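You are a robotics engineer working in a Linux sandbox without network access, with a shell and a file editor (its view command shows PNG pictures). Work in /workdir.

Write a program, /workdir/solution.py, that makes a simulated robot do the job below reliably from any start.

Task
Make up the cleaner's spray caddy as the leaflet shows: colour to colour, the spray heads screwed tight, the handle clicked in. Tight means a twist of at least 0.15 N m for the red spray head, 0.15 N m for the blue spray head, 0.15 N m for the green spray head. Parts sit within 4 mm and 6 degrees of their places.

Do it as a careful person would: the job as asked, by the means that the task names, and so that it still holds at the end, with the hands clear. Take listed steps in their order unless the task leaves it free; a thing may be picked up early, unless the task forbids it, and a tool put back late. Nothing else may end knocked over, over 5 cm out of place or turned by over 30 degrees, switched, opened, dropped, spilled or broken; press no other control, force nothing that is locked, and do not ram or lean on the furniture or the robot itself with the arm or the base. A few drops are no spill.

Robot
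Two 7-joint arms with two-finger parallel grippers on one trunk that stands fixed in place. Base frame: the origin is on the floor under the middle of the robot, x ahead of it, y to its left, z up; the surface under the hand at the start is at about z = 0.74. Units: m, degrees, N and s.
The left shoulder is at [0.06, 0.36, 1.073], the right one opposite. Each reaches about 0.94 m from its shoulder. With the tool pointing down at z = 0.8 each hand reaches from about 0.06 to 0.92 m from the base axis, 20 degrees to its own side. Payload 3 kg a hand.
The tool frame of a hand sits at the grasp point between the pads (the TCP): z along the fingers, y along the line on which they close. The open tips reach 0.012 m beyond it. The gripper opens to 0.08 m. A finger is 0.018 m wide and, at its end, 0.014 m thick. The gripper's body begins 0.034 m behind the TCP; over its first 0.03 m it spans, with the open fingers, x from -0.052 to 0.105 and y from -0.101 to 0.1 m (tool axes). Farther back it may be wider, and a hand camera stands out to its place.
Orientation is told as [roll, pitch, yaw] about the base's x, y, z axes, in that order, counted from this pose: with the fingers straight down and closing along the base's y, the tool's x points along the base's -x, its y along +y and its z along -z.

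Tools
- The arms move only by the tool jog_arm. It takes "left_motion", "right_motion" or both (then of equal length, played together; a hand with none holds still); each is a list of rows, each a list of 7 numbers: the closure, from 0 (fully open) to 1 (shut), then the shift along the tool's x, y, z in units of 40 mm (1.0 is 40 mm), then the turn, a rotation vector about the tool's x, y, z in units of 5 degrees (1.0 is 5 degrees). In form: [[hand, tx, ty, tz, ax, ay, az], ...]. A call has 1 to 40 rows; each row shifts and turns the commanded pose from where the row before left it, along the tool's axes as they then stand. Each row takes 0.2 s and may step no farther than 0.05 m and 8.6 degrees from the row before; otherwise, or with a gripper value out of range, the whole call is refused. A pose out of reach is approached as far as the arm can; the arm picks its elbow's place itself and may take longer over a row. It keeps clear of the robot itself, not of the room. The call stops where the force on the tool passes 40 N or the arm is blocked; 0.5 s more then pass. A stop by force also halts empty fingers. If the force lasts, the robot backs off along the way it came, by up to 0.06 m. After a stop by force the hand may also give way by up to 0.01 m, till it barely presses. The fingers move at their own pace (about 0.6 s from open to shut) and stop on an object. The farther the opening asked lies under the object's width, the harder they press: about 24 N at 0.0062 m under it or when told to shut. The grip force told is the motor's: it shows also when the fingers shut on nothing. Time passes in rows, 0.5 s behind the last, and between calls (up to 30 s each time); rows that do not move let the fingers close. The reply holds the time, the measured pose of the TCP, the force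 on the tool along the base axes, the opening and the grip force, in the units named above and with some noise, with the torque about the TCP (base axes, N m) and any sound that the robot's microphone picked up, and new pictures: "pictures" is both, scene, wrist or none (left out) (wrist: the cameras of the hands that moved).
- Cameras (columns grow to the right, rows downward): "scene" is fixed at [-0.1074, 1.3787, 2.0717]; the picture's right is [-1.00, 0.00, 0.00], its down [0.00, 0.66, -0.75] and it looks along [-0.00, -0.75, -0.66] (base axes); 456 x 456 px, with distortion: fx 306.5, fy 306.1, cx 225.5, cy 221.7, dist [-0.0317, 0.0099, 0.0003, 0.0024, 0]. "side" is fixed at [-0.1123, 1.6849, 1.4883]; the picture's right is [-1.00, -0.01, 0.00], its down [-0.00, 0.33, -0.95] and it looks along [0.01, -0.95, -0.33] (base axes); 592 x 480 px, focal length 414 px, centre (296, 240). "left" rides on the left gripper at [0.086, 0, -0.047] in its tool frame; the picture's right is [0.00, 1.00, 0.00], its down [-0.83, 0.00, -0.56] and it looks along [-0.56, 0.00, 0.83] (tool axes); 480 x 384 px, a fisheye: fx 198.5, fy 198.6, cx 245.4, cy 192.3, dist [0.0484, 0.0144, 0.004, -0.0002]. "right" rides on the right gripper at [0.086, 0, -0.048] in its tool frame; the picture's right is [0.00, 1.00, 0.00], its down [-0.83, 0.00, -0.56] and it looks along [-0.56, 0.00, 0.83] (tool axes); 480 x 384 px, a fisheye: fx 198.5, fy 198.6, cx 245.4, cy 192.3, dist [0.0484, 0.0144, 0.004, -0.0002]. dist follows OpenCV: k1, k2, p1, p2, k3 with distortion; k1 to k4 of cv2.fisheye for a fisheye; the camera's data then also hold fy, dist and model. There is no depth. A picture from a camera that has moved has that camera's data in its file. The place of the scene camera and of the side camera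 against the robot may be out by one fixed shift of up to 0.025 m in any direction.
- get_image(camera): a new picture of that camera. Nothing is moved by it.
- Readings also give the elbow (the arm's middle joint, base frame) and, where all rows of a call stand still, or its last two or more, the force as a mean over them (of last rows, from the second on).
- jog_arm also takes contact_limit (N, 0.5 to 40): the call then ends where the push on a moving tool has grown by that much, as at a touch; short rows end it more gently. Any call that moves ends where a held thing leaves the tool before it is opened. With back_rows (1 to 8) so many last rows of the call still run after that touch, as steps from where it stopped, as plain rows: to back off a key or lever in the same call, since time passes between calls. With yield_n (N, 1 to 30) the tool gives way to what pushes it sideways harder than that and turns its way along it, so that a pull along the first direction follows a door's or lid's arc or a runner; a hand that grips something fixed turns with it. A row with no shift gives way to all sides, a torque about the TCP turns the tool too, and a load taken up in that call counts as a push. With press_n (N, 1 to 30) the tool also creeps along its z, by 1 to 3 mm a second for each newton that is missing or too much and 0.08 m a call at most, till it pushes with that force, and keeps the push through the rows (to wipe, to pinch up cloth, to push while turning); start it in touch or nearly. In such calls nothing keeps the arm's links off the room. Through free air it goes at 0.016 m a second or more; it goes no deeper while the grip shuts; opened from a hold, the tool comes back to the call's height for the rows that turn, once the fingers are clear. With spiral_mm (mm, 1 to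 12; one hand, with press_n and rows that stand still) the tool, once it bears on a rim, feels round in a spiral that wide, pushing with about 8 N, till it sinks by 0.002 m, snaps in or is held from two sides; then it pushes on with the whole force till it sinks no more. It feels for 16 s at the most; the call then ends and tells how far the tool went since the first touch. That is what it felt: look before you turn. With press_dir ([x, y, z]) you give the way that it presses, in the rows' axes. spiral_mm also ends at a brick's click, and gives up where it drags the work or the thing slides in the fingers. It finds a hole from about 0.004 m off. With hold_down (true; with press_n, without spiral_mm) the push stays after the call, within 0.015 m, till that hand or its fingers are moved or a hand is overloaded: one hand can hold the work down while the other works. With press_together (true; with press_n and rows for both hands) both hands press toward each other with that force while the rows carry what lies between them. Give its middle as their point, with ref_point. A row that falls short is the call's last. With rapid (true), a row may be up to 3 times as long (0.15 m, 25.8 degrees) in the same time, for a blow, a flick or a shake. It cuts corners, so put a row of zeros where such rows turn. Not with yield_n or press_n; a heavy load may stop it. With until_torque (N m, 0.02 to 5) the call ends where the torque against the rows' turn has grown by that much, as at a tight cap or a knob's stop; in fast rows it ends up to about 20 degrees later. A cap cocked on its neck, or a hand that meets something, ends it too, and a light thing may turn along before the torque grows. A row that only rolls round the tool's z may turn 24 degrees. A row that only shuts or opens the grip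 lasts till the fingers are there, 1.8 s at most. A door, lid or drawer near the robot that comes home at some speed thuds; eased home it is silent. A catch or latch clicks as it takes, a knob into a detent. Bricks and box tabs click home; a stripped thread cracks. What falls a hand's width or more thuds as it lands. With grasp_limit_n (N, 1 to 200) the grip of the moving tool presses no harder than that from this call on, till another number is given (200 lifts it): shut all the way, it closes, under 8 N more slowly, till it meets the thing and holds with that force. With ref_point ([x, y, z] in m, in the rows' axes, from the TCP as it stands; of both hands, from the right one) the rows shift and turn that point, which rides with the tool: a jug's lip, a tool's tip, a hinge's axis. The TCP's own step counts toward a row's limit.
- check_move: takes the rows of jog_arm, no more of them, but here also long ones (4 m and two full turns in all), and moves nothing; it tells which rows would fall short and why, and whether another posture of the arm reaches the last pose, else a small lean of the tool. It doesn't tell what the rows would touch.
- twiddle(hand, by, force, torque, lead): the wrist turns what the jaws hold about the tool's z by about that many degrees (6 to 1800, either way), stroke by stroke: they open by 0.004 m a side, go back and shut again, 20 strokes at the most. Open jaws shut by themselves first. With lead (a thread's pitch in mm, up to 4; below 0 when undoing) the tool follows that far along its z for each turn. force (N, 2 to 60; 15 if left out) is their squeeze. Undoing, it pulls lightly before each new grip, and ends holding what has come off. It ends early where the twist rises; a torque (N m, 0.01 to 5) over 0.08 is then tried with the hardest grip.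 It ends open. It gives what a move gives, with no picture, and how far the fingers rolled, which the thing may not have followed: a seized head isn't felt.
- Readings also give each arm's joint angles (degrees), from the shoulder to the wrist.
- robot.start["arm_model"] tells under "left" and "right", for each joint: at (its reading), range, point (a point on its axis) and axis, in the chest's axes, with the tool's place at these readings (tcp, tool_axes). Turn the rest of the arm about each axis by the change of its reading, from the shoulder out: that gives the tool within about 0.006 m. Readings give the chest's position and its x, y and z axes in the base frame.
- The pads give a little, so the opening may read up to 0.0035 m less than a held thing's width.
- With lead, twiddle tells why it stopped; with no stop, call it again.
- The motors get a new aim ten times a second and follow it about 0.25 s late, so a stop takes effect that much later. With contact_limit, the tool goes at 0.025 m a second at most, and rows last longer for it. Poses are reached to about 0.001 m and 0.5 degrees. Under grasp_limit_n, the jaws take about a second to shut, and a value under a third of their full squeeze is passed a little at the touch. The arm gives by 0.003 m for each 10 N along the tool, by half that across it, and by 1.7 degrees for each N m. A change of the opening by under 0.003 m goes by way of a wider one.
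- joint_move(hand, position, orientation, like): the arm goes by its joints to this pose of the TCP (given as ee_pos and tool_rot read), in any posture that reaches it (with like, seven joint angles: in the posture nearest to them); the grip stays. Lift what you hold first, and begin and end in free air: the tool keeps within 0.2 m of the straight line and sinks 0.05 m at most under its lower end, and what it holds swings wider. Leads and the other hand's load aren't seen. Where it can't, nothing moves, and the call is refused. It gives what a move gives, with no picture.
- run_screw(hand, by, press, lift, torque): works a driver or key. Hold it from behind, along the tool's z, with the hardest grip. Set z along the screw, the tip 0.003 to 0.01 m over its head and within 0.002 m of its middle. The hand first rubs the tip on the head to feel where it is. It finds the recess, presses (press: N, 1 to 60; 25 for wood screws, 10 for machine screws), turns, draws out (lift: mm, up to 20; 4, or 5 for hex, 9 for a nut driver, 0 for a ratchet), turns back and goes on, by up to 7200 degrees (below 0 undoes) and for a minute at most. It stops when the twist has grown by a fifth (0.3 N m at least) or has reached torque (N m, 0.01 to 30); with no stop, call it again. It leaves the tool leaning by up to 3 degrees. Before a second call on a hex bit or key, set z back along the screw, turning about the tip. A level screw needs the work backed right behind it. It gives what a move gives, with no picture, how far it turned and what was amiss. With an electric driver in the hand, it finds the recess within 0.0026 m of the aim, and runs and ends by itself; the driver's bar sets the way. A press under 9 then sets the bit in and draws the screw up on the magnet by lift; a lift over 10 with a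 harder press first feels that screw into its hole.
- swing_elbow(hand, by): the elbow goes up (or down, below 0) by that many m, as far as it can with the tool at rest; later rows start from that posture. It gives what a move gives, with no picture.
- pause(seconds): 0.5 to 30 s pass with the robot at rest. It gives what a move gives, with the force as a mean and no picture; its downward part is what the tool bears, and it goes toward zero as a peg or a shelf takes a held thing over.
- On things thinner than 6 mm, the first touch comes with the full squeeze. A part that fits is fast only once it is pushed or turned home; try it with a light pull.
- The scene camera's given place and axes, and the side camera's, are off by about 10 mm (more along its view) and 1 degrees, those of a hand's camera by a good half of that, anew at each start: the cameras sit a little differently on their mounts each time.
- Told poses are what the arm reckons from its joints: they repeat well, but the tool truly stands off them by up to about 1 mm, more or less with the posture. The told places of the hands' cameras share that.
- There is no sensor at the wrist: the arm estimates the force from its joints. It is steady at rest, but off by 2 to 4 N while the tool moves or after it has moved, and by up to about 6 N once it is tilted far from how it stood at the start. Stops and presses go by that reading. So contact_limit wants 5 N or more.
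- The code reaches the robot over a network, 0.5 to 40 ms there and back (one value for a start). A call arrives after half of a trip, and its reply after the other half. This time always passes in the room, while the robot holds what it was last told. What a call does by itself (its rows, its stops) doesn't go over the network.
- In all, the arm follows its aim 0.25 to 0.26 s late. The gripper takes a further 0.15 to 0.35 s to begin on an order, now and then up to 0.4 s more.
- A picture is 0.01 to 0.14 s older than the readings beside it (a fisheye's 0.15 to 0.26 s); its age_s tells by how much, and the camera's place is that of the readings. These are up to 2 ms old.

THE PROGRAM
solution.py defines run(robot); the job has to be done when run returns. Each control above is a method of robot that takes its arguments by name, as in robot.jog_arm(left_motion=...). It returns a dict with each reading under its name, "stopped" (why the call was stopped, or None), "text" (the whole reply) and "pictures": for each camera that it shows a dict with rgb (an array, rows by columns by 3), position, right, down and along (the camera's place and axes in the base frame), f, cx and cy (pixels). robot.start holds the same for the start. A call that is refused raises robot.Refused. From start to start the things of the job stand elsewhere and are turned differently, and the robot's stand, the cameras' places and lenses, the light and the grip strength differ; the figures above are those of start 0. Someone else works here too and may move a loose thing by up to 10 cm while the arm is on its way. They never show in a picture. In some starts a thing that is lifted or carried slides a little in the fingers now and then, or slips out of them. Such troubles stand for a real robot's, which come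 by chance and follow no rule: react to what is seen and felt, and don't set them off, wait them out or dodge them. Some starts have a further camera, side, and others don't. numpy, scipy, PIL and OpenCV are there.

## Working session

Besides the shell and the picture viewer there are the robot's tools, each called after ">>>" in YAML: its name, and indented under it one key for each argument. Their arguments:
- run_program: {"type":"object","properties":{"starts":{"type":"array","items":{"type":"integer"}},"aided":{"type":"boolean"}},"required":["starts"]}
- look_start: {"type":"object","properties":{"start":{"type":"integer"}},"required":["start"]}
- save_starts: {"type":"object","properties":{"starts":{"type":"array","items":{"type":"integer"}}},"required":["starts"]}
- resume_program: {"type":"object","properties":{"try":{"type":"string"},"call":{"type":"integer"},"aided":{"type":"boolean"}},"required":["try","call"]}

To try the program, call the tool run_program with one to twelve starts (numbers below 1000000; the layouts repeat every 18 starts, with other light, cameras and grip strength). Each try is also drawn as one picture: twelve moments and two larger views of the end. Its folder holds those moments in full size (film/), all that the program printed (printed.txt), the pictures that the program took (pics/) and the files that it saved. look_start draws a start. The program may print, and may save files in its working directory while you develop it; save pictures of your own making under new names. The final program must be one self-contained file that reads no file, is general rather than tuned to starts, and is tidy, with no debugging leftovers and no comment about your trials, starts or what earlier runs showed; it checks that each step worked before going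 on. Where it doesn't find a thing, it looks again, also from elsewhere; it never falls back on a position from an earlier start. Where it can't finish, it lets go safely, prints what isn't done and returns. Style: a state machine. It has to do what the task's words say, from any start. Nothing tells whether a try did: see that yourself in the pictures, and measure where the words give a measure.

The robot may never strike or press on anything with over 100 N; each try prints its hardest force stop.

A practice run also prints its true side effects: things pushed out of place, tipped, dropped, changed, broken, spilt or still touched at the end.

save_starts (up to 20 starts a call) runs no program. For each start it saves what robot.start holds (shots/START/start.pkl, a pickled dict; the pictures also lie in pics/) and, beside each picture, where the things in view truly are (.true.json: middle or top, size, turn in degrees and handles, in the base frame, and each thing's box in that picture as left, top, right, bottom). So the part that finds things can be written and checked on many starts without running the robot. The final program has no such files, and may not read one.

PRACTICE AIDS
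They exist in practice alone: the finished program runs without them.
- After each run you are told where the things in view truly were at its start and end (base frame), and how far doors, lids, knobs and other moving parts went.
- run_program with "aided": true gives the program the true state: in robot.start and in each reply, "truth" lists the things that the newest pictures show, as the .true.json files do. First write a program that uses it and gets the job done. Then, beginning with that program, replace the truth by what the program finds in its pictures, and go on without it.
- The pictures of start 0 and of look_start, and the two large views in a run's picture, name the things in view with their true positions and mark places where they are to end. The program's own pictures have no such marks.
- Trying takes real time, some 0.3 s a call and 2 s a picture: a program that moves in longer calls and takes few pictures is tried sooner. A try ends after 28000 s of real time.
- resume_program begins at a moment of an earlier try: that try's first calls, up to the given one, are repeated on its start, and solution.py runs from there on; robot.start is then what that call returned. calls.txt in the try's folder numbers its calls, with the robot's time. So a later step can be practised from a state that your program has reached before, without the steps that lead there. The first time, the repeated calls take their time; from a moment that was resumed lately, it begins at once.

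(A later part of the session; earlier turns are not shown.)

>>> run_program:
  starts: [2,5,11,12,13,15]
  aided: true

```text
start 2: the program ran to its end; ended at 72 s after 47 calls; force stops 0; side effects: none; picture: runs/012_start2/film.png
truly, at the start (base frame, m): spray caddy middle [0.545, 0.039, 0.761], turned -163.0 degrees; red label bottle middle [0.656, 0.215, 0.806], turned -18.0 degrees; red refill middle [0.672, -0.175, 0.803], turned -90.0 degrees; blue label bottle middle [0.753, 0.248, 0.806], turned -46.0 degrees; blue refill middle [0.542, -0.175, 0.803], turned -90.0 degrees; green label bottle middle [0.425, 0.218, 0.806], turned -56.0 degrees; green refill middle [0.608, -0.175, 0.803], turned -90.0 degrees; keyboard brush middle [0.737, -0.175, 0.81], turned -90.0 degrees; small yellow squeegee middle [0.75, -0.26, 0.801], turned 0.0 degrees; red spray head middle [0.909, 0.305, 0.769], turned -85.0 degrees; blue spray head middle [0.697, 0.291, 0.755], turned 140.0 degrees; green spray head middle [0.528, 0.255, 0.769], turned 104.0 degrees; black carrying handle middle [0.595, -0.26, 0.817], turned 0.0 degrees; thumb nut middle [0.575, 0.49, 0.748], turned 90.0 degrees; thumb nut middle [0.635, 0.49, 0.748], turned 90.0 degrees
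truly, at the end (base frame, m): spray caddy middle [0.545, 0.039, 0.761], turned -163.0 degrees; red label bottle middle [0.656, 0.215, 0.806], turned -18.0 degrees; red refill middle [0.672, -0.175, 0.803], turned -90.0 degrees; blue label bottle middle [0.753, 0.248, 0.806], turned -46.0 degrees; blue refill middle [0.542, -0.175, 0.803], turned -90.0 degrees; green label bottle middle [0.425, 0.218, 0.806], turned -56.0 degrees; green refill middle [0.608, -0.175, 0.803], turned -90.0 degrees; keyboard brush middle [0.737, -0.175, 0.81], turned -90.0 degrees; small yellow squeegee middle [0.75, -0.26, 0.801], turned 0.0 degrees; red spray head middle [0.909, 0.305, 0.769], turned -85.0 degrees; blue spray head middle [0.697, 0.291, 0.755], turned 140.0 degrees; green spray head middle [0.528, 0.255, 0.769], turned 104.0 degrees; black carrying handle middle [0.595, -0.26, 0.817], turned 0.0 degrees; white charger middle [0.59, 0.57, 0.775], turned 0.0 degrees; thumb nut middle [0.575, 0.49, 0.748], turned 90.0 degrees; black charger middle [0.665, 0.57, 0.78], turned 0.0 degrees
[0. 0.] [0.0001 0.    ]

start 5: the program ran to its end; ended at 72 s after 47 calls; force stops 0; side effects: none; picture: runs/012_start5/film.png
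truly, at the start (base frame, m): spray caddy middle [0.514, -0.015, 0.761], turned -101.0 degrees; red label bottle middle [0.737, 0.049, 0.806], turned -31.0 degrees; red refill middle [0.673, -0.225, 0.803], turned -90.0 degrees; blue label bottle middle [0.685, 0.18, 0.806], turned -116.0 degrees; blue refill middle [0.543, -0.225, 0.803], turned -90.0 degrees; green label bottle middle [0.433, 0.233, 0.806], turned 153.0 degrees; green refill middle [0.608, -0.225, 0.803], turned -90.0 degrees; keyboard brush middle [0.738, -0.225, 0.81], turned -90.0 degrees; small yellow squeegee middle [0.75, -0.31, 0.801], turned 0.0 degrees; red spray head middle [0.554, 0.21, 0.769], turned 154.0 degrees; blue spray head middle [0.614, 0.37, 0.755], turned -84.0 degrees; green spray head middle [0.909, 0.233, 0.769], turned 76.0 degrees; black carrying handle middle [0.595, -0.31, 0.817], turned 0.0 degrees; thumb nut middle [0.636, 0.442, 0.748], turned 95.0 degrees; yellow network insert middle [0.695, 0.44, 0.755], turned -90.0 degrees; thumb nut middle [0.575, 0.44, 0.748], turned 90.0 degrees
truly, at the end (base frame, m): spray caddy middle [0.514, -0.015, 0.761], turned -101.0 degrees; red label bottle middle [0.737, 0.049, 0.806], turned -31.0 degrees; red refill middle [0.673, -0.225, 0.803], turned -90.0 degrees; blue label bottle middle [0.685, 0.18, 0.806], turned -116.0 degrees; blue refill middle [0.543, -0.225, 0.803], turned -90.0 degrees; green label bottle middle [0.433, 0.233, 0.806], turned 153.0 degrees; green refill middle [0.608, -0.225, 0.803], turned -90.0 degrees; keyboard brush middle [0.738, -0.225, 0.81], turned -90.0 degrees; small yellow squeegee middle [0.75, -0.31, 0.801], turned 0.0 degrees; red spray head middle [0.554, 0.21, 0.769], turned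 154.0 degrees; blue spray head middle [0.614, 0.37, 0.755], turned -84.0 degrees; green spray head middle [0.909, 0.233, 0.769], turned 76.0 degrees; black carrying handle middle [0.595, -0.31, 0.817], turned 0.0 degrees; white charger middle [0.59, 0.52, 0.775], turned 0.0 degrees; thumb nut middle [0.575, 0.44, 0.748], turned 90.0 degrees; black charger middle [0.665, 0.52, 0.78], turned 0.0 degrees
[0.0001 0.    ] [0.0002 0.    ]

start 11: the program ran to its end; ended at 71 s after 47 calls; force stops 0; side effects: none; picture: runs/012_start11/film.png
truly, at the start (base frame, m): spray caddy middle [0.575, 0.04, 0.761], turned -165.0 degrees; red label bottle middle [0.813, 0.105, 0.806], turned 89.0 degrees; red refill middle [0.723, -0.225, 0.803], turned -90.0 degrees; blue label bottle middle [0.671, 0.233, 0.806], turned 17.0 degrees; blue refill middle [0.593, -0.225, 0.803], turned -90.0 degrees; green label bottle middle [0.475, 0.205, 0.806], turned 107.0 degrees; green refill middle [0.658, -0.225, 0.803], turned -90.0 degrees; keyboard brush middle [0.788, -0.225, 0.81], turned -90.0 degrees; small yellow squeegee middle [0.8, -0.31, 0.801], turned 0.0 degrees; red spray head middle [0.834, 0.389, 0.769], turned -71.0 degrees; blue spray head middle [0.79, 0.231, 0.755], turned 110.0 degrees; green spray head middle [0.934, 0.269, 0.769], turned -4.0 degrees; black carrying handle middle [0.645, -0.31, 0.817], turned 0.0 degrees; thumb nut middle [0.625, 0.44, 0.748], turned 90.0 degrees; thumb nut middle [0.685, 0.44, 0.748], turned 90.0 degrees; yellow network insert middle [0.745, 0.44, 0.755], turned -90.0 degrees
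truly, at the end (base frame, m): spray caddy middle [0.575, 0.04, 0.761], turned -165.0 degrees; red label bottle middle [0.813, 0.105, 0.806], turned 89.0 degrees; red refill middle [0.723, -0.225, 0.803], turned -90.0 degrees; blue label bottle middle [0.671, 0.233, 0.806], turned 17.0 degrees; blue refill middle [0.593, -0.225, 0.803], turned -90.0 degrees; green label bottle middle [0.475, 0.205, 0.806], turned 107.0 degrees; green refill middle [0.658, -0.225, 0.803], turned -90.0 degrees; keyboard brush middle [0.788, -0.225, 0.81], turned -90.0 degrees; small yellow squeegee middle [0.8, -0.31, 0.801], turned 0.0 degrees; red spray head middle [0.834, 0.389, 0.769], turned -71.0 degrees; blue spray head middle [0.79, 0.231, 0.755], turned 110.0 degrees; green spray head middle [0.934, 0.269, 0.769], turned -4.0 degrees; black carrying handle middle [0.645, -0.31, 0.817], turned 0.0 degrees; white charger middle [0.64, 0.52, 0.775], turned 0.0 degrees; thumb nut middle [0.625, 0.44, 0.748], turned 90.0 degrees
[0.0001 0.    ] [0.0001 0.    ]

start 12: the program ran to its end; ended at 71 s after 47 calls; force stops 0; side effects: none; picture: runs/012_start12/film.png
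truly, at the start (base frame, m): spray caddy middle [0.602, -0.111, 0.761], turned -4.0 degrees; red label bottle middle [0.446, 0.038, 0.806], turned -23.0 degrees; red refill middle [0.773, -0.275, 0.803], turned -90.0 degrees; blue label bottle middle [0.845, 0.163, 0.806], turned 156.0 degrees; blue refill middle [0.643, -0.275, 0.803], turned -90.0 degrees; green label bottle middle [0.695, 0.042, 0.806], turned -45.0 degrees; green refill middle [0.708, -0.275, 0.803], turned -90.0 degrees; keyboard brush middle [0.838, -0.275, 0.81], turned -90.0 degrees; small yellow squeegee middle [0.85, -0.36, 0.801], turned 0.0 degrees; red spray head middle [0.643, 0.173, 0.769], turned 123.0 degrees; blue spray head middle [0.745, 0.347, 0.755], turned -86.0 degrees; green spray head middle [0.895, 0.34, 0.755], turned 49.0 degrees; black carrying handle middle [0.695, -0.36, 0.817], turned 0.0 degrees; thumb nut middle [0.675, 0.39, 0.748], turned 90.0 degrees; thumb nut middle [0.733, 0.393, 0.748], turned 89.0 degrees; white charger middle [0.69, 0.47, 0.775], turned 0.0 degrees
truly, at the end (base frame, m): spray caddy middle [0.602, -0.111, 0.761], turned -4.0 degrees; red label bottle middle [0.446, 0.038, 0.806], turned -23.0 degrees; red refill middle [0.773, -0.275, 0.803], turned -90.0 degrees; blue label bottle middle [0.845, 0.163, 0.806], turned 156.0 degrees; blue refill middle [0.643, -0.275, 0.803], turned -90.0 degrees; green label bottle middle [0.695, 0.042, 0.806], turned -45.0 degrees; green refill middle [0.708, -0.275, 0.803], turned -90.0 degrees; keyboard brush middle [0.838, -0.275, 0.81], turned -90.0 degrees; small yellow squeegee middle [0.85, -0.36, 0.801], turned 0.0 degrees; red spray head middle [0.643, 0.173, 0.769], turned 123.0 degrees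; blue spray head middle [0.745, 0.347, 0.755], turned -86.0 degrees; green spray head middle [0.895, 0.34, 0.755], turned 49.0 degrees; black carrying handle middle [0.695, -0.36, 0.817], turned 0.0 degrees
[0. 0.] [0. 0.]

start 13: the program ran to its end; ended at 72 s after 47 calls; force stops 0; side effects: none; picture: runs/012_start13/film.png
truly, at the start (base frame, m): spray caddy middle [0.613, -0.14, 0.761], turned -93.0 degrees; red label bottle middle [0.762, -0.189, 0.806], turned 135.0 degrees; red refill middle [0.673, -0.375, 0.803], turned -90.0 degrees; blue label bottle middle [0.442, -0.022, 0.806], turned 147.0 degrees; blue refill middle [0.543, -0.375, 0.803], turned -90.0 degrees; green label bottle middle [0.476, -0.127, 0.806], turned -147.0 degrees; green refill middle [0.608, -0.375, 0.803], turned -90.0 degrees; keyboard brush middle [0.738, -0.375, 0.81], turned -90.0 degrees; small yellow squeegee middle [0.75, -0.46, 0.801], turned 0.0 degrees; red spray head middle [0.432, 0.211, 0.769], turned 63.0 degrees; blue spray head middle [0.797, 0.203, 0.769], turned 69.0 degrees; green spray head middle [0.41, 0.09, 0.769], turned -24.0 degrees; black carrying handle middle [0.595, -0.46, 0.817], turned 0.0 degrees
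truly, at the end (base frame, m): spray caddy middle [0.613, -0.14, 0.761], turned -93.0 degrees; red label bottle middle [0.762, -0.189, 0.806], turned 135.0 degrees; red refill middle [0.673, -0.375, 0.803], turned -90.0 degrees; blue label bottle middle [0.442, -0.022, 0.806], turned 147.0 degrees; blue refill middle [0.543, -0.375, 0.803], turned -90.0 degrees; green label bottle middle [0.476, -0.127, 0.806], turned -147.0 degrees; green refill middle [0.608, -0.375, 0.803], turned -90.0 degrees; keyboard brush middle [0.738, -0.375, 0.81], turned -90.0 degrees; small yellow squeegee middle [0.75, -0.46, 0.801], turned 0.0 degrees; red spray head middle [0.432, 0.211, 0.769], turned 63.0 degrees; blue spray head middle [0.797, 0.203, 0.769], turned 69.0 degrees; green spray head middle [0.41, 0.09, 0.769], turned -24.0 degrees; black carrying handle middle [0.595, -0.46, 0.817], turned 0.0 degrees; white charger middle [0.59, 0.37, 0.775], turned 0.0 degrees; socket trough middle [0.58, 0.62, 0.766], turned -90.0 degrees
[0. 0.] [0. 0.]

start 15: the program ran to its end; ended at 74 s after 47 calls; force stops 0; side effects: none; picture: runs/012_start15/film.png
truly, at the start (base frame, m): spray caddy middle [0.796, -0.107, 0.761], turned 104.0 degrees; red label bottle middle [0.613, 0.132, 0.806], turned -152.0 degrees; red refill middle [0.772, -0.325, 0.803], turned -90.0 degrees; blue label bottle middle [0.792, 0.143, 0.806], turned -111.0 degrees; blue refill middle [0.642, -0.325, 0.803], turned -90.0 degrees; green label bottle middle [0.571, -0.012, 0.806], turned 156.0 degrees; green refill middle [0.708, -0.325, 0.803], turned -90.0 degrees; keyboard brush middle [0.838, -0.325, 0.81], turned -90.0 degrees; small yellow squeegee middle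 [0.85, -0.41, 0.801], turned 0.0 degrees; red spray head middle [0.578, 0.219, 0.769], turned 106.0 degrees; blue spray head middle [0.791, 0.283, 0.769], turned -89.0 degrees; green spray head middle [0.923, 0.158, 0.769], turned 86.0 degrees; black carrying handle middle [0.695, -0.41, 0.817], turned 0.0 degrees; thumb nut middle [0.675, 0.34, 0.748], turned 90.0 degrees; white charger middle [0.69, 0.42, 0.775], turned 0.0 degrees; thumb nut middle [0.735, 0.34, 0.748], turned 90.0 degrees
truly, at the end (base frame, m): spray caddy middle [0.796, -0.107, 0.761], turned 104.0 degrees; red label bottle middle [0.613, 0.132, 0.806], turned -152.0 degrees; red refill middle [0.772, -0.325, 0.803], turned -90.0 degrees; blue label bottle middle [0.792, 0.143, 0.806], turned -111.0 degrees; blue refill middle [0.642, -0.325, 0.803], turned -90.0 degrees; green label bottle middle [0.571, -0.012, 0.806], turned 156.0 degrees; green refill middle [0.708, -0.325, 0.803], turned -90.0 degrees; keyboard brush middle [0.838, -0.325, 0.81], turned -90.0 degrees; small yellow squeegee middle [0.85, -0.41, 0.801], turned 0.0 degrees; red spray head middle [0.578, 0.219, 0.769], turned 106.0 degrees; blue spray head middle [0.791, 0.283, 0.769], turned -89.0 degrees; green spray head middle [0.923, 0.158, 0.769], turned 86.0 degrees; black carrying handle middle [0.695, -0.41, 0.817], turned 0.0 degrees
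[0.0001 0.    ] [0.0001 0.    ]
```

```bash
df -h /workdir | tail -1; du -sh /workdir/runs
```

```text
/dev/vda        252G  1.7G   80G   3% /
245M	/workdir/runs
```

```bash
cd /workdir && ls -la . dev dev/src runs | head -120
```

```text
.:
total 60
drwxr-xr-x  8 agent agent  4096 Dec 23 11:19 .
drwxr-xr-x 22 root  root   4096 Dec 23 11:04 ..
drwxr-xr-x  3 agent agent  4096 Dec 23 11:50 dev
drwxr-xr-x  2 agent agent  4096 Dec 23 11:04 pics
drwxr-xr-x 18 agent agent  4096 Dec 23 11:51 runs
drwxr-xr-x 20 agent agent  4096 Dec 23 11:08 shots
-rw-r--r--  1 agent agent 21802 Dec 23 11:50 solution.py
drwxr-xr-x  3 agent agent  4096 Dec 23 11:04 start0
drwxr-xr-x  2 agent agent  4096 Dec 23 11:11 view

dev:
total 88
drwxr-xr-x 3 agent agent 4096 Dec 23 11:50 .
drwxr-xr-x 8 agent agent 4096 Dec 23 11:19 ..
-rw-r--r-- 1 agent agent 3204 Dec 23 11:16 ba.py
-rw-r--r-- 1 agent agent 1141 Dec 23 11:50 c1.py
-rw-r--r-- 1 agent agent  376 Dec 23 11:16 cal10.npy
-rw-r--r-- 1 agent agent 2005 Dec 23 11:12 cam.py
-rw-r--r-- 1 agent agent 1193 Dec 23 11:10 e1.py
-rw-r--r-- 1 agent agent  501 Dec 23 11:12 e2.py
-rw-r--r-- 1 agent agent 1659 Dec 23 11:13 e3.py
-rw-r--r-- 1 agent agent 2173 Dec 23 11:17 e4.py
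-rw-r--r-- 1 agent agent 1800 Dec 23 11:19 e5.py
-rw-r--r-- 1 agent agent 1107 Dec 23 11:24 e6.py
-rw-r--r-- 1 agent agent 1098 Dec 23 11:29 e7.py
-rw-r--r-- 1 agent agent  770 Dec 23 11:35 e8.py
-rw-r--r-- 1 agent agent 2619 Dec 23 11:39 e9.py
-rw-r--r-- 1 agent agent 1107 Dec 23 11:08 layouts.py
-rw-r--r-- 1 agent agent  761 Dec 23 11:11 mont.py
-rw-r--r-- 1 agent agent  911 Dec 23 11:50 rec.py
drwxr-xr-x 2 agent agent 4096 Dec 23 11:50 src
-rw-r--r-- 1 agent agent  732 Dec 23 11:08 truth.py
-rw-r--r-- 1 agent agent 2257 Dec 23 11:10 xlib.py
-rw-r--r-- 1 agent agent 2110 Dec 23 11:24 xlib2.py

dev/src:
total 32
drwxr-xr-x 2 agent agent  4096 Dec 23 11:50 .
drwxr-xr-x 3 agent agent  4096 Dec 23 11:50 ..
-rw-r--r-- 1 agent agent  2633 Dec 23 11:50 00_base.py
-rw-r--r-- 1 agent agent 10437 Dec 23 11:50 10_shapes.py
-rw-r--r-- 1 agent agent  6680 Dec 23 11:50 40_arm.py

runs:
total 72
drwxr-xr-x 18 agent agent 4096 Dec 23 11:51 .
drwxr-xr-x  8 agent agent 4096 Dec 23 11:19 ..
drwxr-xr-x  4 agent agent 4096 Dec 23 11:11 002_start0
drwxr-xr-x  4 agent agent 4096 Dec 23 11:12 003_start16
drwxr-xr-x  4 agent agent 4096 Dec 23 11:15 004_start10
drwxr-xr-x  4 agent agent 4096 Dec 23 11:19 005_start28
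drwxr-xr-x  4 agent agent 4096 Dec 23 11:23 006_start0
drwxr-xr-x  4 agent agent 4096 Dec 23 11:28 007_start0
drwxr-xr-x  4 agent agent 4096 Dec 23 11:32 008_start0
drwxr-xr-x  4 agent agent 4096 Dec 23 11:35 009_start0
drwxr-xr-x  4 agent agent 4096 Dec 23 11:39 010_start0
drwxr-xr-x  4 agent agent 4096 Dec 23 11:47 011_start0
drwxr-xr-x  4 agent agent 4096 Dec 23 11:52 012_start11
drwxr-xr-x  4 agent agent 4096 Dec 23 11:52 012_start12
drwxr-xr-x  4 agent agent 4096 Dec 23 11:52 012_start13
drwxr-xr-x  4 agent agent 4096 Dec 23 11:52 012_start15
drwxr-xr-x  4 agent agent 4096 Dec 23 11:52 012_start2
drwxr-xr-x  4 agent agent 4096 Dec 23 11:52 012_start5
```

```bash
cd /workdir && cat dev/src/00_base.py dev/src/10_shapes.py
```

```text
"""Make up the spray caddy as its leaflet shows.

Bottles, refills, spray heads, handle, squeegee and brush go in, in the leaflet's order. Every
thing is found by fitting its shape to the pictures of the hand cameras, and every grasp and way
is checked against what stands around. The state machine is the class Job at the end.

Poses are 4 x 4 matrices in the base frame. Lengths are in m (shapes in mm), angles in degrees.
"""
import itertools
from collections import Counter, namedtuple
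from enum import Enum, auto
from functools import lru_cache

import cv2
import numpy as np
from scipy import ndimage
from scipy.spatial import ConvexHull, cKDTree
from scipy.spatial.transform import Rotation

MM = 0.001
TABLE = 0.74
X, Y, Z = np.eye(3)


class Trouble(Exception):
    """A step did not work; the state machine looks again and decides how to go on."""


# ---------------------------------------------------------------------------------- geometry

def unit(vectors):
    return vectors / (np.linalg.norm(vectors, axis=-1, keepdims=True) + 1e-12)


def across(vector, axis):
    """The unit vector nearest to `vector` that stands square to `axis`."""
    return unit(vector - (vector @ axis) * axis)


def wrap(angle, about=0.0):
    return about + (angle - about + 180) % 360 - 180


def shift(offset):
    pose = np.eye(4)
    pose[:3, 3] = offset
    return pose


def turn(rotation, point=(0, 0, 0)):
    """A turn by a rotation vector about a point."""
    pose = np.eye(4)
    pose[:3, :3] = cv2.Rodrigues(np.radians(rotation))[0]
    pose[:3, 3] = point - pose[:3, :3] @ point
    return pose


def rotation_of(pose):
    return Rotation.from_matrix(pose[:3, :3]).as_rotvec(degrees=True)


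def inverse(pose):
    result = np.eye(4)
    result[:3, :3] = pose[:3, :3].T
    result[:3, 3] = -pose[:3, 3] @ pose[:3, :3]
    return result


def carry(pose, points):
    """Points given in a pose's frame, in the frame that the pose is given in."""
    return points @ pose[:3, :3].T + pose[:3, 3]


def angle_between(a, b):
    return np.degrees(np.arccos(np.clip(a @ b, -1, 1)))


def swing(a, b):
    """The shortest rotation vector that takes direction a to direction b."""
    return unit(np.cross(a, b)) * angle_between(a, b)


def heading(vector):
    return np.degrees(np.arctan2(vector[1], vector[0]))


def apart(a, b):
    """Distance and angle between two poses."""
    return np.linalg.norm(a[:3, 3] - b[:3, 3]), np.linalg.norm(rotation_of(inverse(a) @ b))


FINGERS_DOWN = turn(180 * Y)


def tool_pose(position, yaw=0.0, pitch=0.0):
    return shift(position) @ turn(yaw * Z) @ turn(pitch * Y) @ FINGERS_DOWN


# ------------------------------------------------------------------------------------ shapes

def box(xs, ys, zs):
    return np.array(list(itertools.product(xs, ys, zs)), float)


def ring(radius, z, x=0, y=0):
    angles = np.radians(np.arange(0, 360, 15))
    return np.c_[x + radius * np.cos(angles), y + radius * np.sin(angles), np.full(24, z)]


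def lathe(*rings):
    return np.vstack([ring(radius, z) for radius, z in rings])


def prism(half_width, *profile):
    return np.array([(x, y, z) for x, z in profile for y in (-half_width, half_width)], float)


def oblong(x, y, z, half_x, half_y):
    return np.array([(x + i * half_x, y + j * half_y, z)
                     for i, j in ((1, 1), (-1, 1), (-1, -1), (1, -1))], float)


def rounded_square(half, radius, z):
    return np.vstack([ring(radius, z, x, y)[::2]
                      for x, y, _ in oblong(0, 0, z, half - radius, half - radius)])


def beads(a, b, spacing):
    count = max(1, round(np.linalg.norm(b - a) / spacing))
    return a + np.outer((np.arange(count) + 0.5) / count, b - a)


class Solid:
    """A convex piece of one paint (None: a paint that is not looked for)."""

    def __init__(self, paint, corners, spacing=2.5):
        hull = ConvexHull(corners * MM)
        self.paint = paint
        self.corners = hull.points[hull.vertices]
        self.planes = np.unique(hull.equations.round(6), axis=0)
        edges = []
        for i, neighbours in enumerate(hull.neighbors):
            for j in neighbours[neighbours > i]:
                faces = hull.equations[[i, j], :3]
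                if faces[0] @ faces[1] < 0.9999:
                    a, b = hull.points[np.intersect1d(hull.simplices[i], hull.simplices[j])]
                    edges += [(point, unit(b - a), *faces) for point in beads(a, b, spacing * MM)]
        self.edges = np.array(edges)  # point, direction and the normals of the two faces
        triangles = hull.points[hull.simplices]
        sides = triangles[:, 1:] - triangles[:, :1]
        areas = np.linalg.norm(np.cross(sides[:, 0], sides[:, 1]), axis=1)
        random = np.random.default_rng(0)
        chosen = random.choice(len(areas), int(hull.area / (1.6 * spacing * MM) ** 2) + 1,
                               p=areas / areas.sum())
        self.skin = np.einsum("ni,nij->nj", random.dirichlet([1, 1, 1], len(chosen)),
                              triangles[chosen])
        self.normals = hull.equations[chosen, :3]

    def distance(self, points):
        """How far points lie outside (a lower bound; below zero inside)."""
        return (points @ self.planes[:, :3].T + self.planes[:, 3]).max(axis=-1)

    def hit(self, origin, rays):
        """How far along each ray the solid begins; infinite where the ray misses it."""
        slope = rays @ self.planes[:, :3].T + 1e-12
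        reach = -(self.planes[:, :3] @ origin + self.planes[:, 3]) / slope
        enter = np.where(slope < 0, reach, 0).max(axis=1)
        leave = np.where(slope > 0, reach, np.inf).min(axis=1)
        return np.where(enter < leave, enter, np.inf)

    def outline(self, eye):
        """Points of the outline as seen from `eye`, and the way out of the solid at each."""
        sight = eye - self.edges[:, 0]
        facing = np.einsum("nij,nj->ni", self.edges[:, 2:], sight) > 0
        on = facing[:, 0] != facing[:, 1]
        edges = self.edges[on]
        outward = unit(np.cross(edges[:, 1], sight[on]))
        sign = np.sign((outward * (edges[:, 2] + edges[:, 3])).sum(axis=1, keepdims=True))
        return edges[:, 0], outward * sign


class Patch:
    """A flat mark on a surface: a label or the mouth of a hole. Corners run anticlockwise."""

    def __init__(self, paint, corners, spacing=3.0):
        self.paint = paint
        self.corners = corners * MM
        self.normal = unit(np.cross(corners[1] - corners[0], corners[2] - corners[1]))
        self.edges = np.array([(point, unit(b - a))
                               for a, b in zip(self.corners, np.roll(self.corners, -1, axis=0))
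                               for point in beads(a, b, spacing * MM)])

    def covers(self, points):
        outward = np.cross(self.edges[:, 1], self.normal)
        inside = (points @ outward.T < (self.edges[:, 0] * outward).sum(axis=1)).all(axis=1)
        return inside & (np.abs((points - self.corners[0]) @ self.normal) < MM)

    def outline(self, eye):
        sight = unit(eye - self.edges[:, 0])
        on = sight @ self.normal > 0.25
        return self.edges[on, 0], unit(np.cross(self.edges[on, 1], sight[on]))


class Shape:
    """Solids and patches in a frame whose origin is the middle of the foot, z up.

    `rests` are the turns from upright in which the thing can lie, `period` the turn about z
    after which it looks the same (0: any), `key` the paint by which it is first spotted.
    """

    def __init__(self, key, solids, patches=(), rests=(), period=360):
        self.key, self.solids, self.patches, self.period = key, solids, list(patches), period
        self.corners = np.vstack([solid.corners for solid in solids])
        self.middle = (self.corners.min(axis=0) + self.corners.max(axis=0)) / 2
        self.radius = np.linalg.norm(self.corners - self.middle, axis=1).max()
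        self.height = self.corners[:, 2].max()
        skin = np.vstack([solid.skin for solid in solids])
        normals = np.vstack([solid.normals for solid in solids])
        paints = np.array([solid.paint for solid in solids for _ in solid.skin], object)
        for patch in patches:
            paints[patch.covers(skin)] = patch.paint
        outside = self.distance(skin + 0.5 * MM * normals) > 0
        self.skin, self.normals, self.paints = skin[outside], normals[outside], paints[outside]
        cloud = np.vstack([self.corners, *[solid.edges[:, 0] for solid in solids], self.skin])
        self.cloud = cloud[np.unique(np.round(cloud / (4 * MM)), axis=0, return_index=True)[1]]
        self.rests = [self.resting(turn(rotation)) for rotation in (0 * Z, *rests)]

    def resting(self, turned):
        """The turned shape with its middle over the origin and its lowest point at z = 0."""
        x, y, _ = carry(turned, self.middle)
        return shift([-x, -y, -carry(turned, self.corners)[:, 2].min()]) @ turned

    def distance(self, points):
        return np.min([solid.distance(points) for solid in self.solids], axis=0)


def bottle_shape(colour):
    body = np.vstack([rounded_square(*level)
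                      for level in ((23, 5, 0), (26, 6, 4), (26, 6, 108), (20, 6, 114))])
    label = np.array([(26, -18.5, 48.5), (26, 18.5, 48.5), (26, 18.5, 104), (26, -18.5, 104)])
    labels = [Patch(colour, carry(turn(angle * Z), label)) for angle in (0, 90, 180, 270)]
    return Shape(colour, [Solid("pale", body), Solid(None, lathe((13.4, 114), (13.4, 133)))],
                 labels + [Patch("hole", ring(9.5, 133))], rests=[90 * X], period=90)


def refill_shape(colour):
    return Shape(colour, [Solid(None, lathe((3, 0), (3, 60))),
                          Solid(colour, lathe((5, 60), (7.3, 62.5), (8.3, 67), (8.3, 100))),
                          Solid(colour, lathe((12.7, 100), (12.7, 102))),
                          Solid(colour, lathe((5.7, 102), (5.7, 116)))],
                 rests=[84.5 * X], period=0)


def head_shape(colour):
    body = prism(12.3, (-22.5, 41), (-18, 35.5), (17, 35.5), (42, 43), (42, 58), (-13, 58),
                 (-18, 55))
    return Shape(colour, [Solid(colour, lathe((16.7, 0), (16.7, 16))),
                          Solid(colour, lathe((12.5, 16), (12.5, 36))),
                          Solid(colour, body),
                          Solid("pale", box((42, 51), (-8, 8), (43, 57))),
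                          Solid("pale", prism(6, (25, 38), (34, 40), (41, 9), (36, 8), (28, 24)))],
                 rests=[97 * X, -97 * X, 180 * X])


POCKETS = {"red": (-110, -41.5), "blue": (0, -41.5), "green": (110, -41.5)}
HANDLE_SITE, SQUEEGEE_SITE, BRUSH_SITE = (0, 22.9), (100, 56.8), (-110.8, 56.8)
CADDY = Shape(
    "grey", [Solid("grey", box((-155, 155), (-75, 75), (0, 42)), spacing=5)],
    [Patch("hole", oblong(x, y, 42, 26.9, 26.9), spacing=5) for x, y in POCKETS.values()]
    + [Patch("hole", oblong(x, HANDLE_SITE[1], 42, 7.4, 7.4)) for x in (-55, 55)]
    + [Patch("hole", oblong(*SQUEEGEE_SITE, 42, 12, 6.6)), Patch("hole", ring(9.4, 42, *BRUSH_SITE))])
HANDLE = Shape(
    "black", [Solid("black", box((x - 7, x + 7), (-7, 7), (0, 124))) for x in (-55, 55)]
    + [Solid("black", np.vstack([box((-64, 64), (-9, 9), (126, 140)),
                                 box((-60, 60), (-6, 6), (123.5, 144))]))],
    rests=[89 * X], period=180)
SQUEEGEE = Shape(
    "yellow", [Solid("yellow", box((-11, 11), (-5.5, 5.5), (0, 90))),
               Solid("yellow", box((-50, 50), (-5.7, 5.7), (90, 103))),
               Solid("black", box((-50, 50), (-1.5, 1.5), (103, 112)))],
    rests=[90 * X], period=180)
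BRUSH = Shape(
    "black", [Solid("brown", lathe((8, 0), (8, 85))), Solid(None, lathe((9, 85), (9, 101))),
              Solid("black", lathe((8.7, 101), (13, 124), (10, 130)))],
    rests=[88 * X], period=0)


def leaflet_shape():
    """The leaning sheet: pale, with a grey drawing of the caddy in each of its eight panels."""
    lean = turn(-60 * Y)
    drawings = [Patch("grey", carry(lean, oblong(x, y, 0, 9, 32)))
                for x in (45, 172) for y in (-154, -51, 51, 154)]
    return Shape("grey", [Solid("pale", carry(lean, box((0, 303), (-210, 210), (-4, 0))), spacing=6)],
                 drawings)


@lru_cache(maxsize=None)
def hand_solids(opening):
    """The hand in its tool frame, for an opening in whole mm. The four finger pieces come first."""
    half = opening / 2
    finger = [box((-9, 9), (half, half + 14), (-7, 12)),
              np.vstack([box((-9, 9), (half + 5, half + 14), (-7,)),
                         box((-10.5, 10.5), (half + 9, half + 26), (-26, -36))])]
    body = np.vstack([box((-17, 17), (-101, 101), (-34,)), box((-25, 25), (-103, 103), (-55, -112)),
                      box((-32, 32), (-45, 45), (-80, -112))])
    camera = prism(14, (76, -62), (97, -46), (110, -70), (90, -85), (30, -100), (30, -90))
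    pieces = [piece * (1, side, 1) for piece in finger for side in (1, -1)]
    pieces += [body, camera, box((-53, -25), (-17, 17), (-46, -84)),
               lathe((50, -108), (50, -270))[::3]]
    return [Solid(None, piece, spacing=8) for piece in pieces]
```

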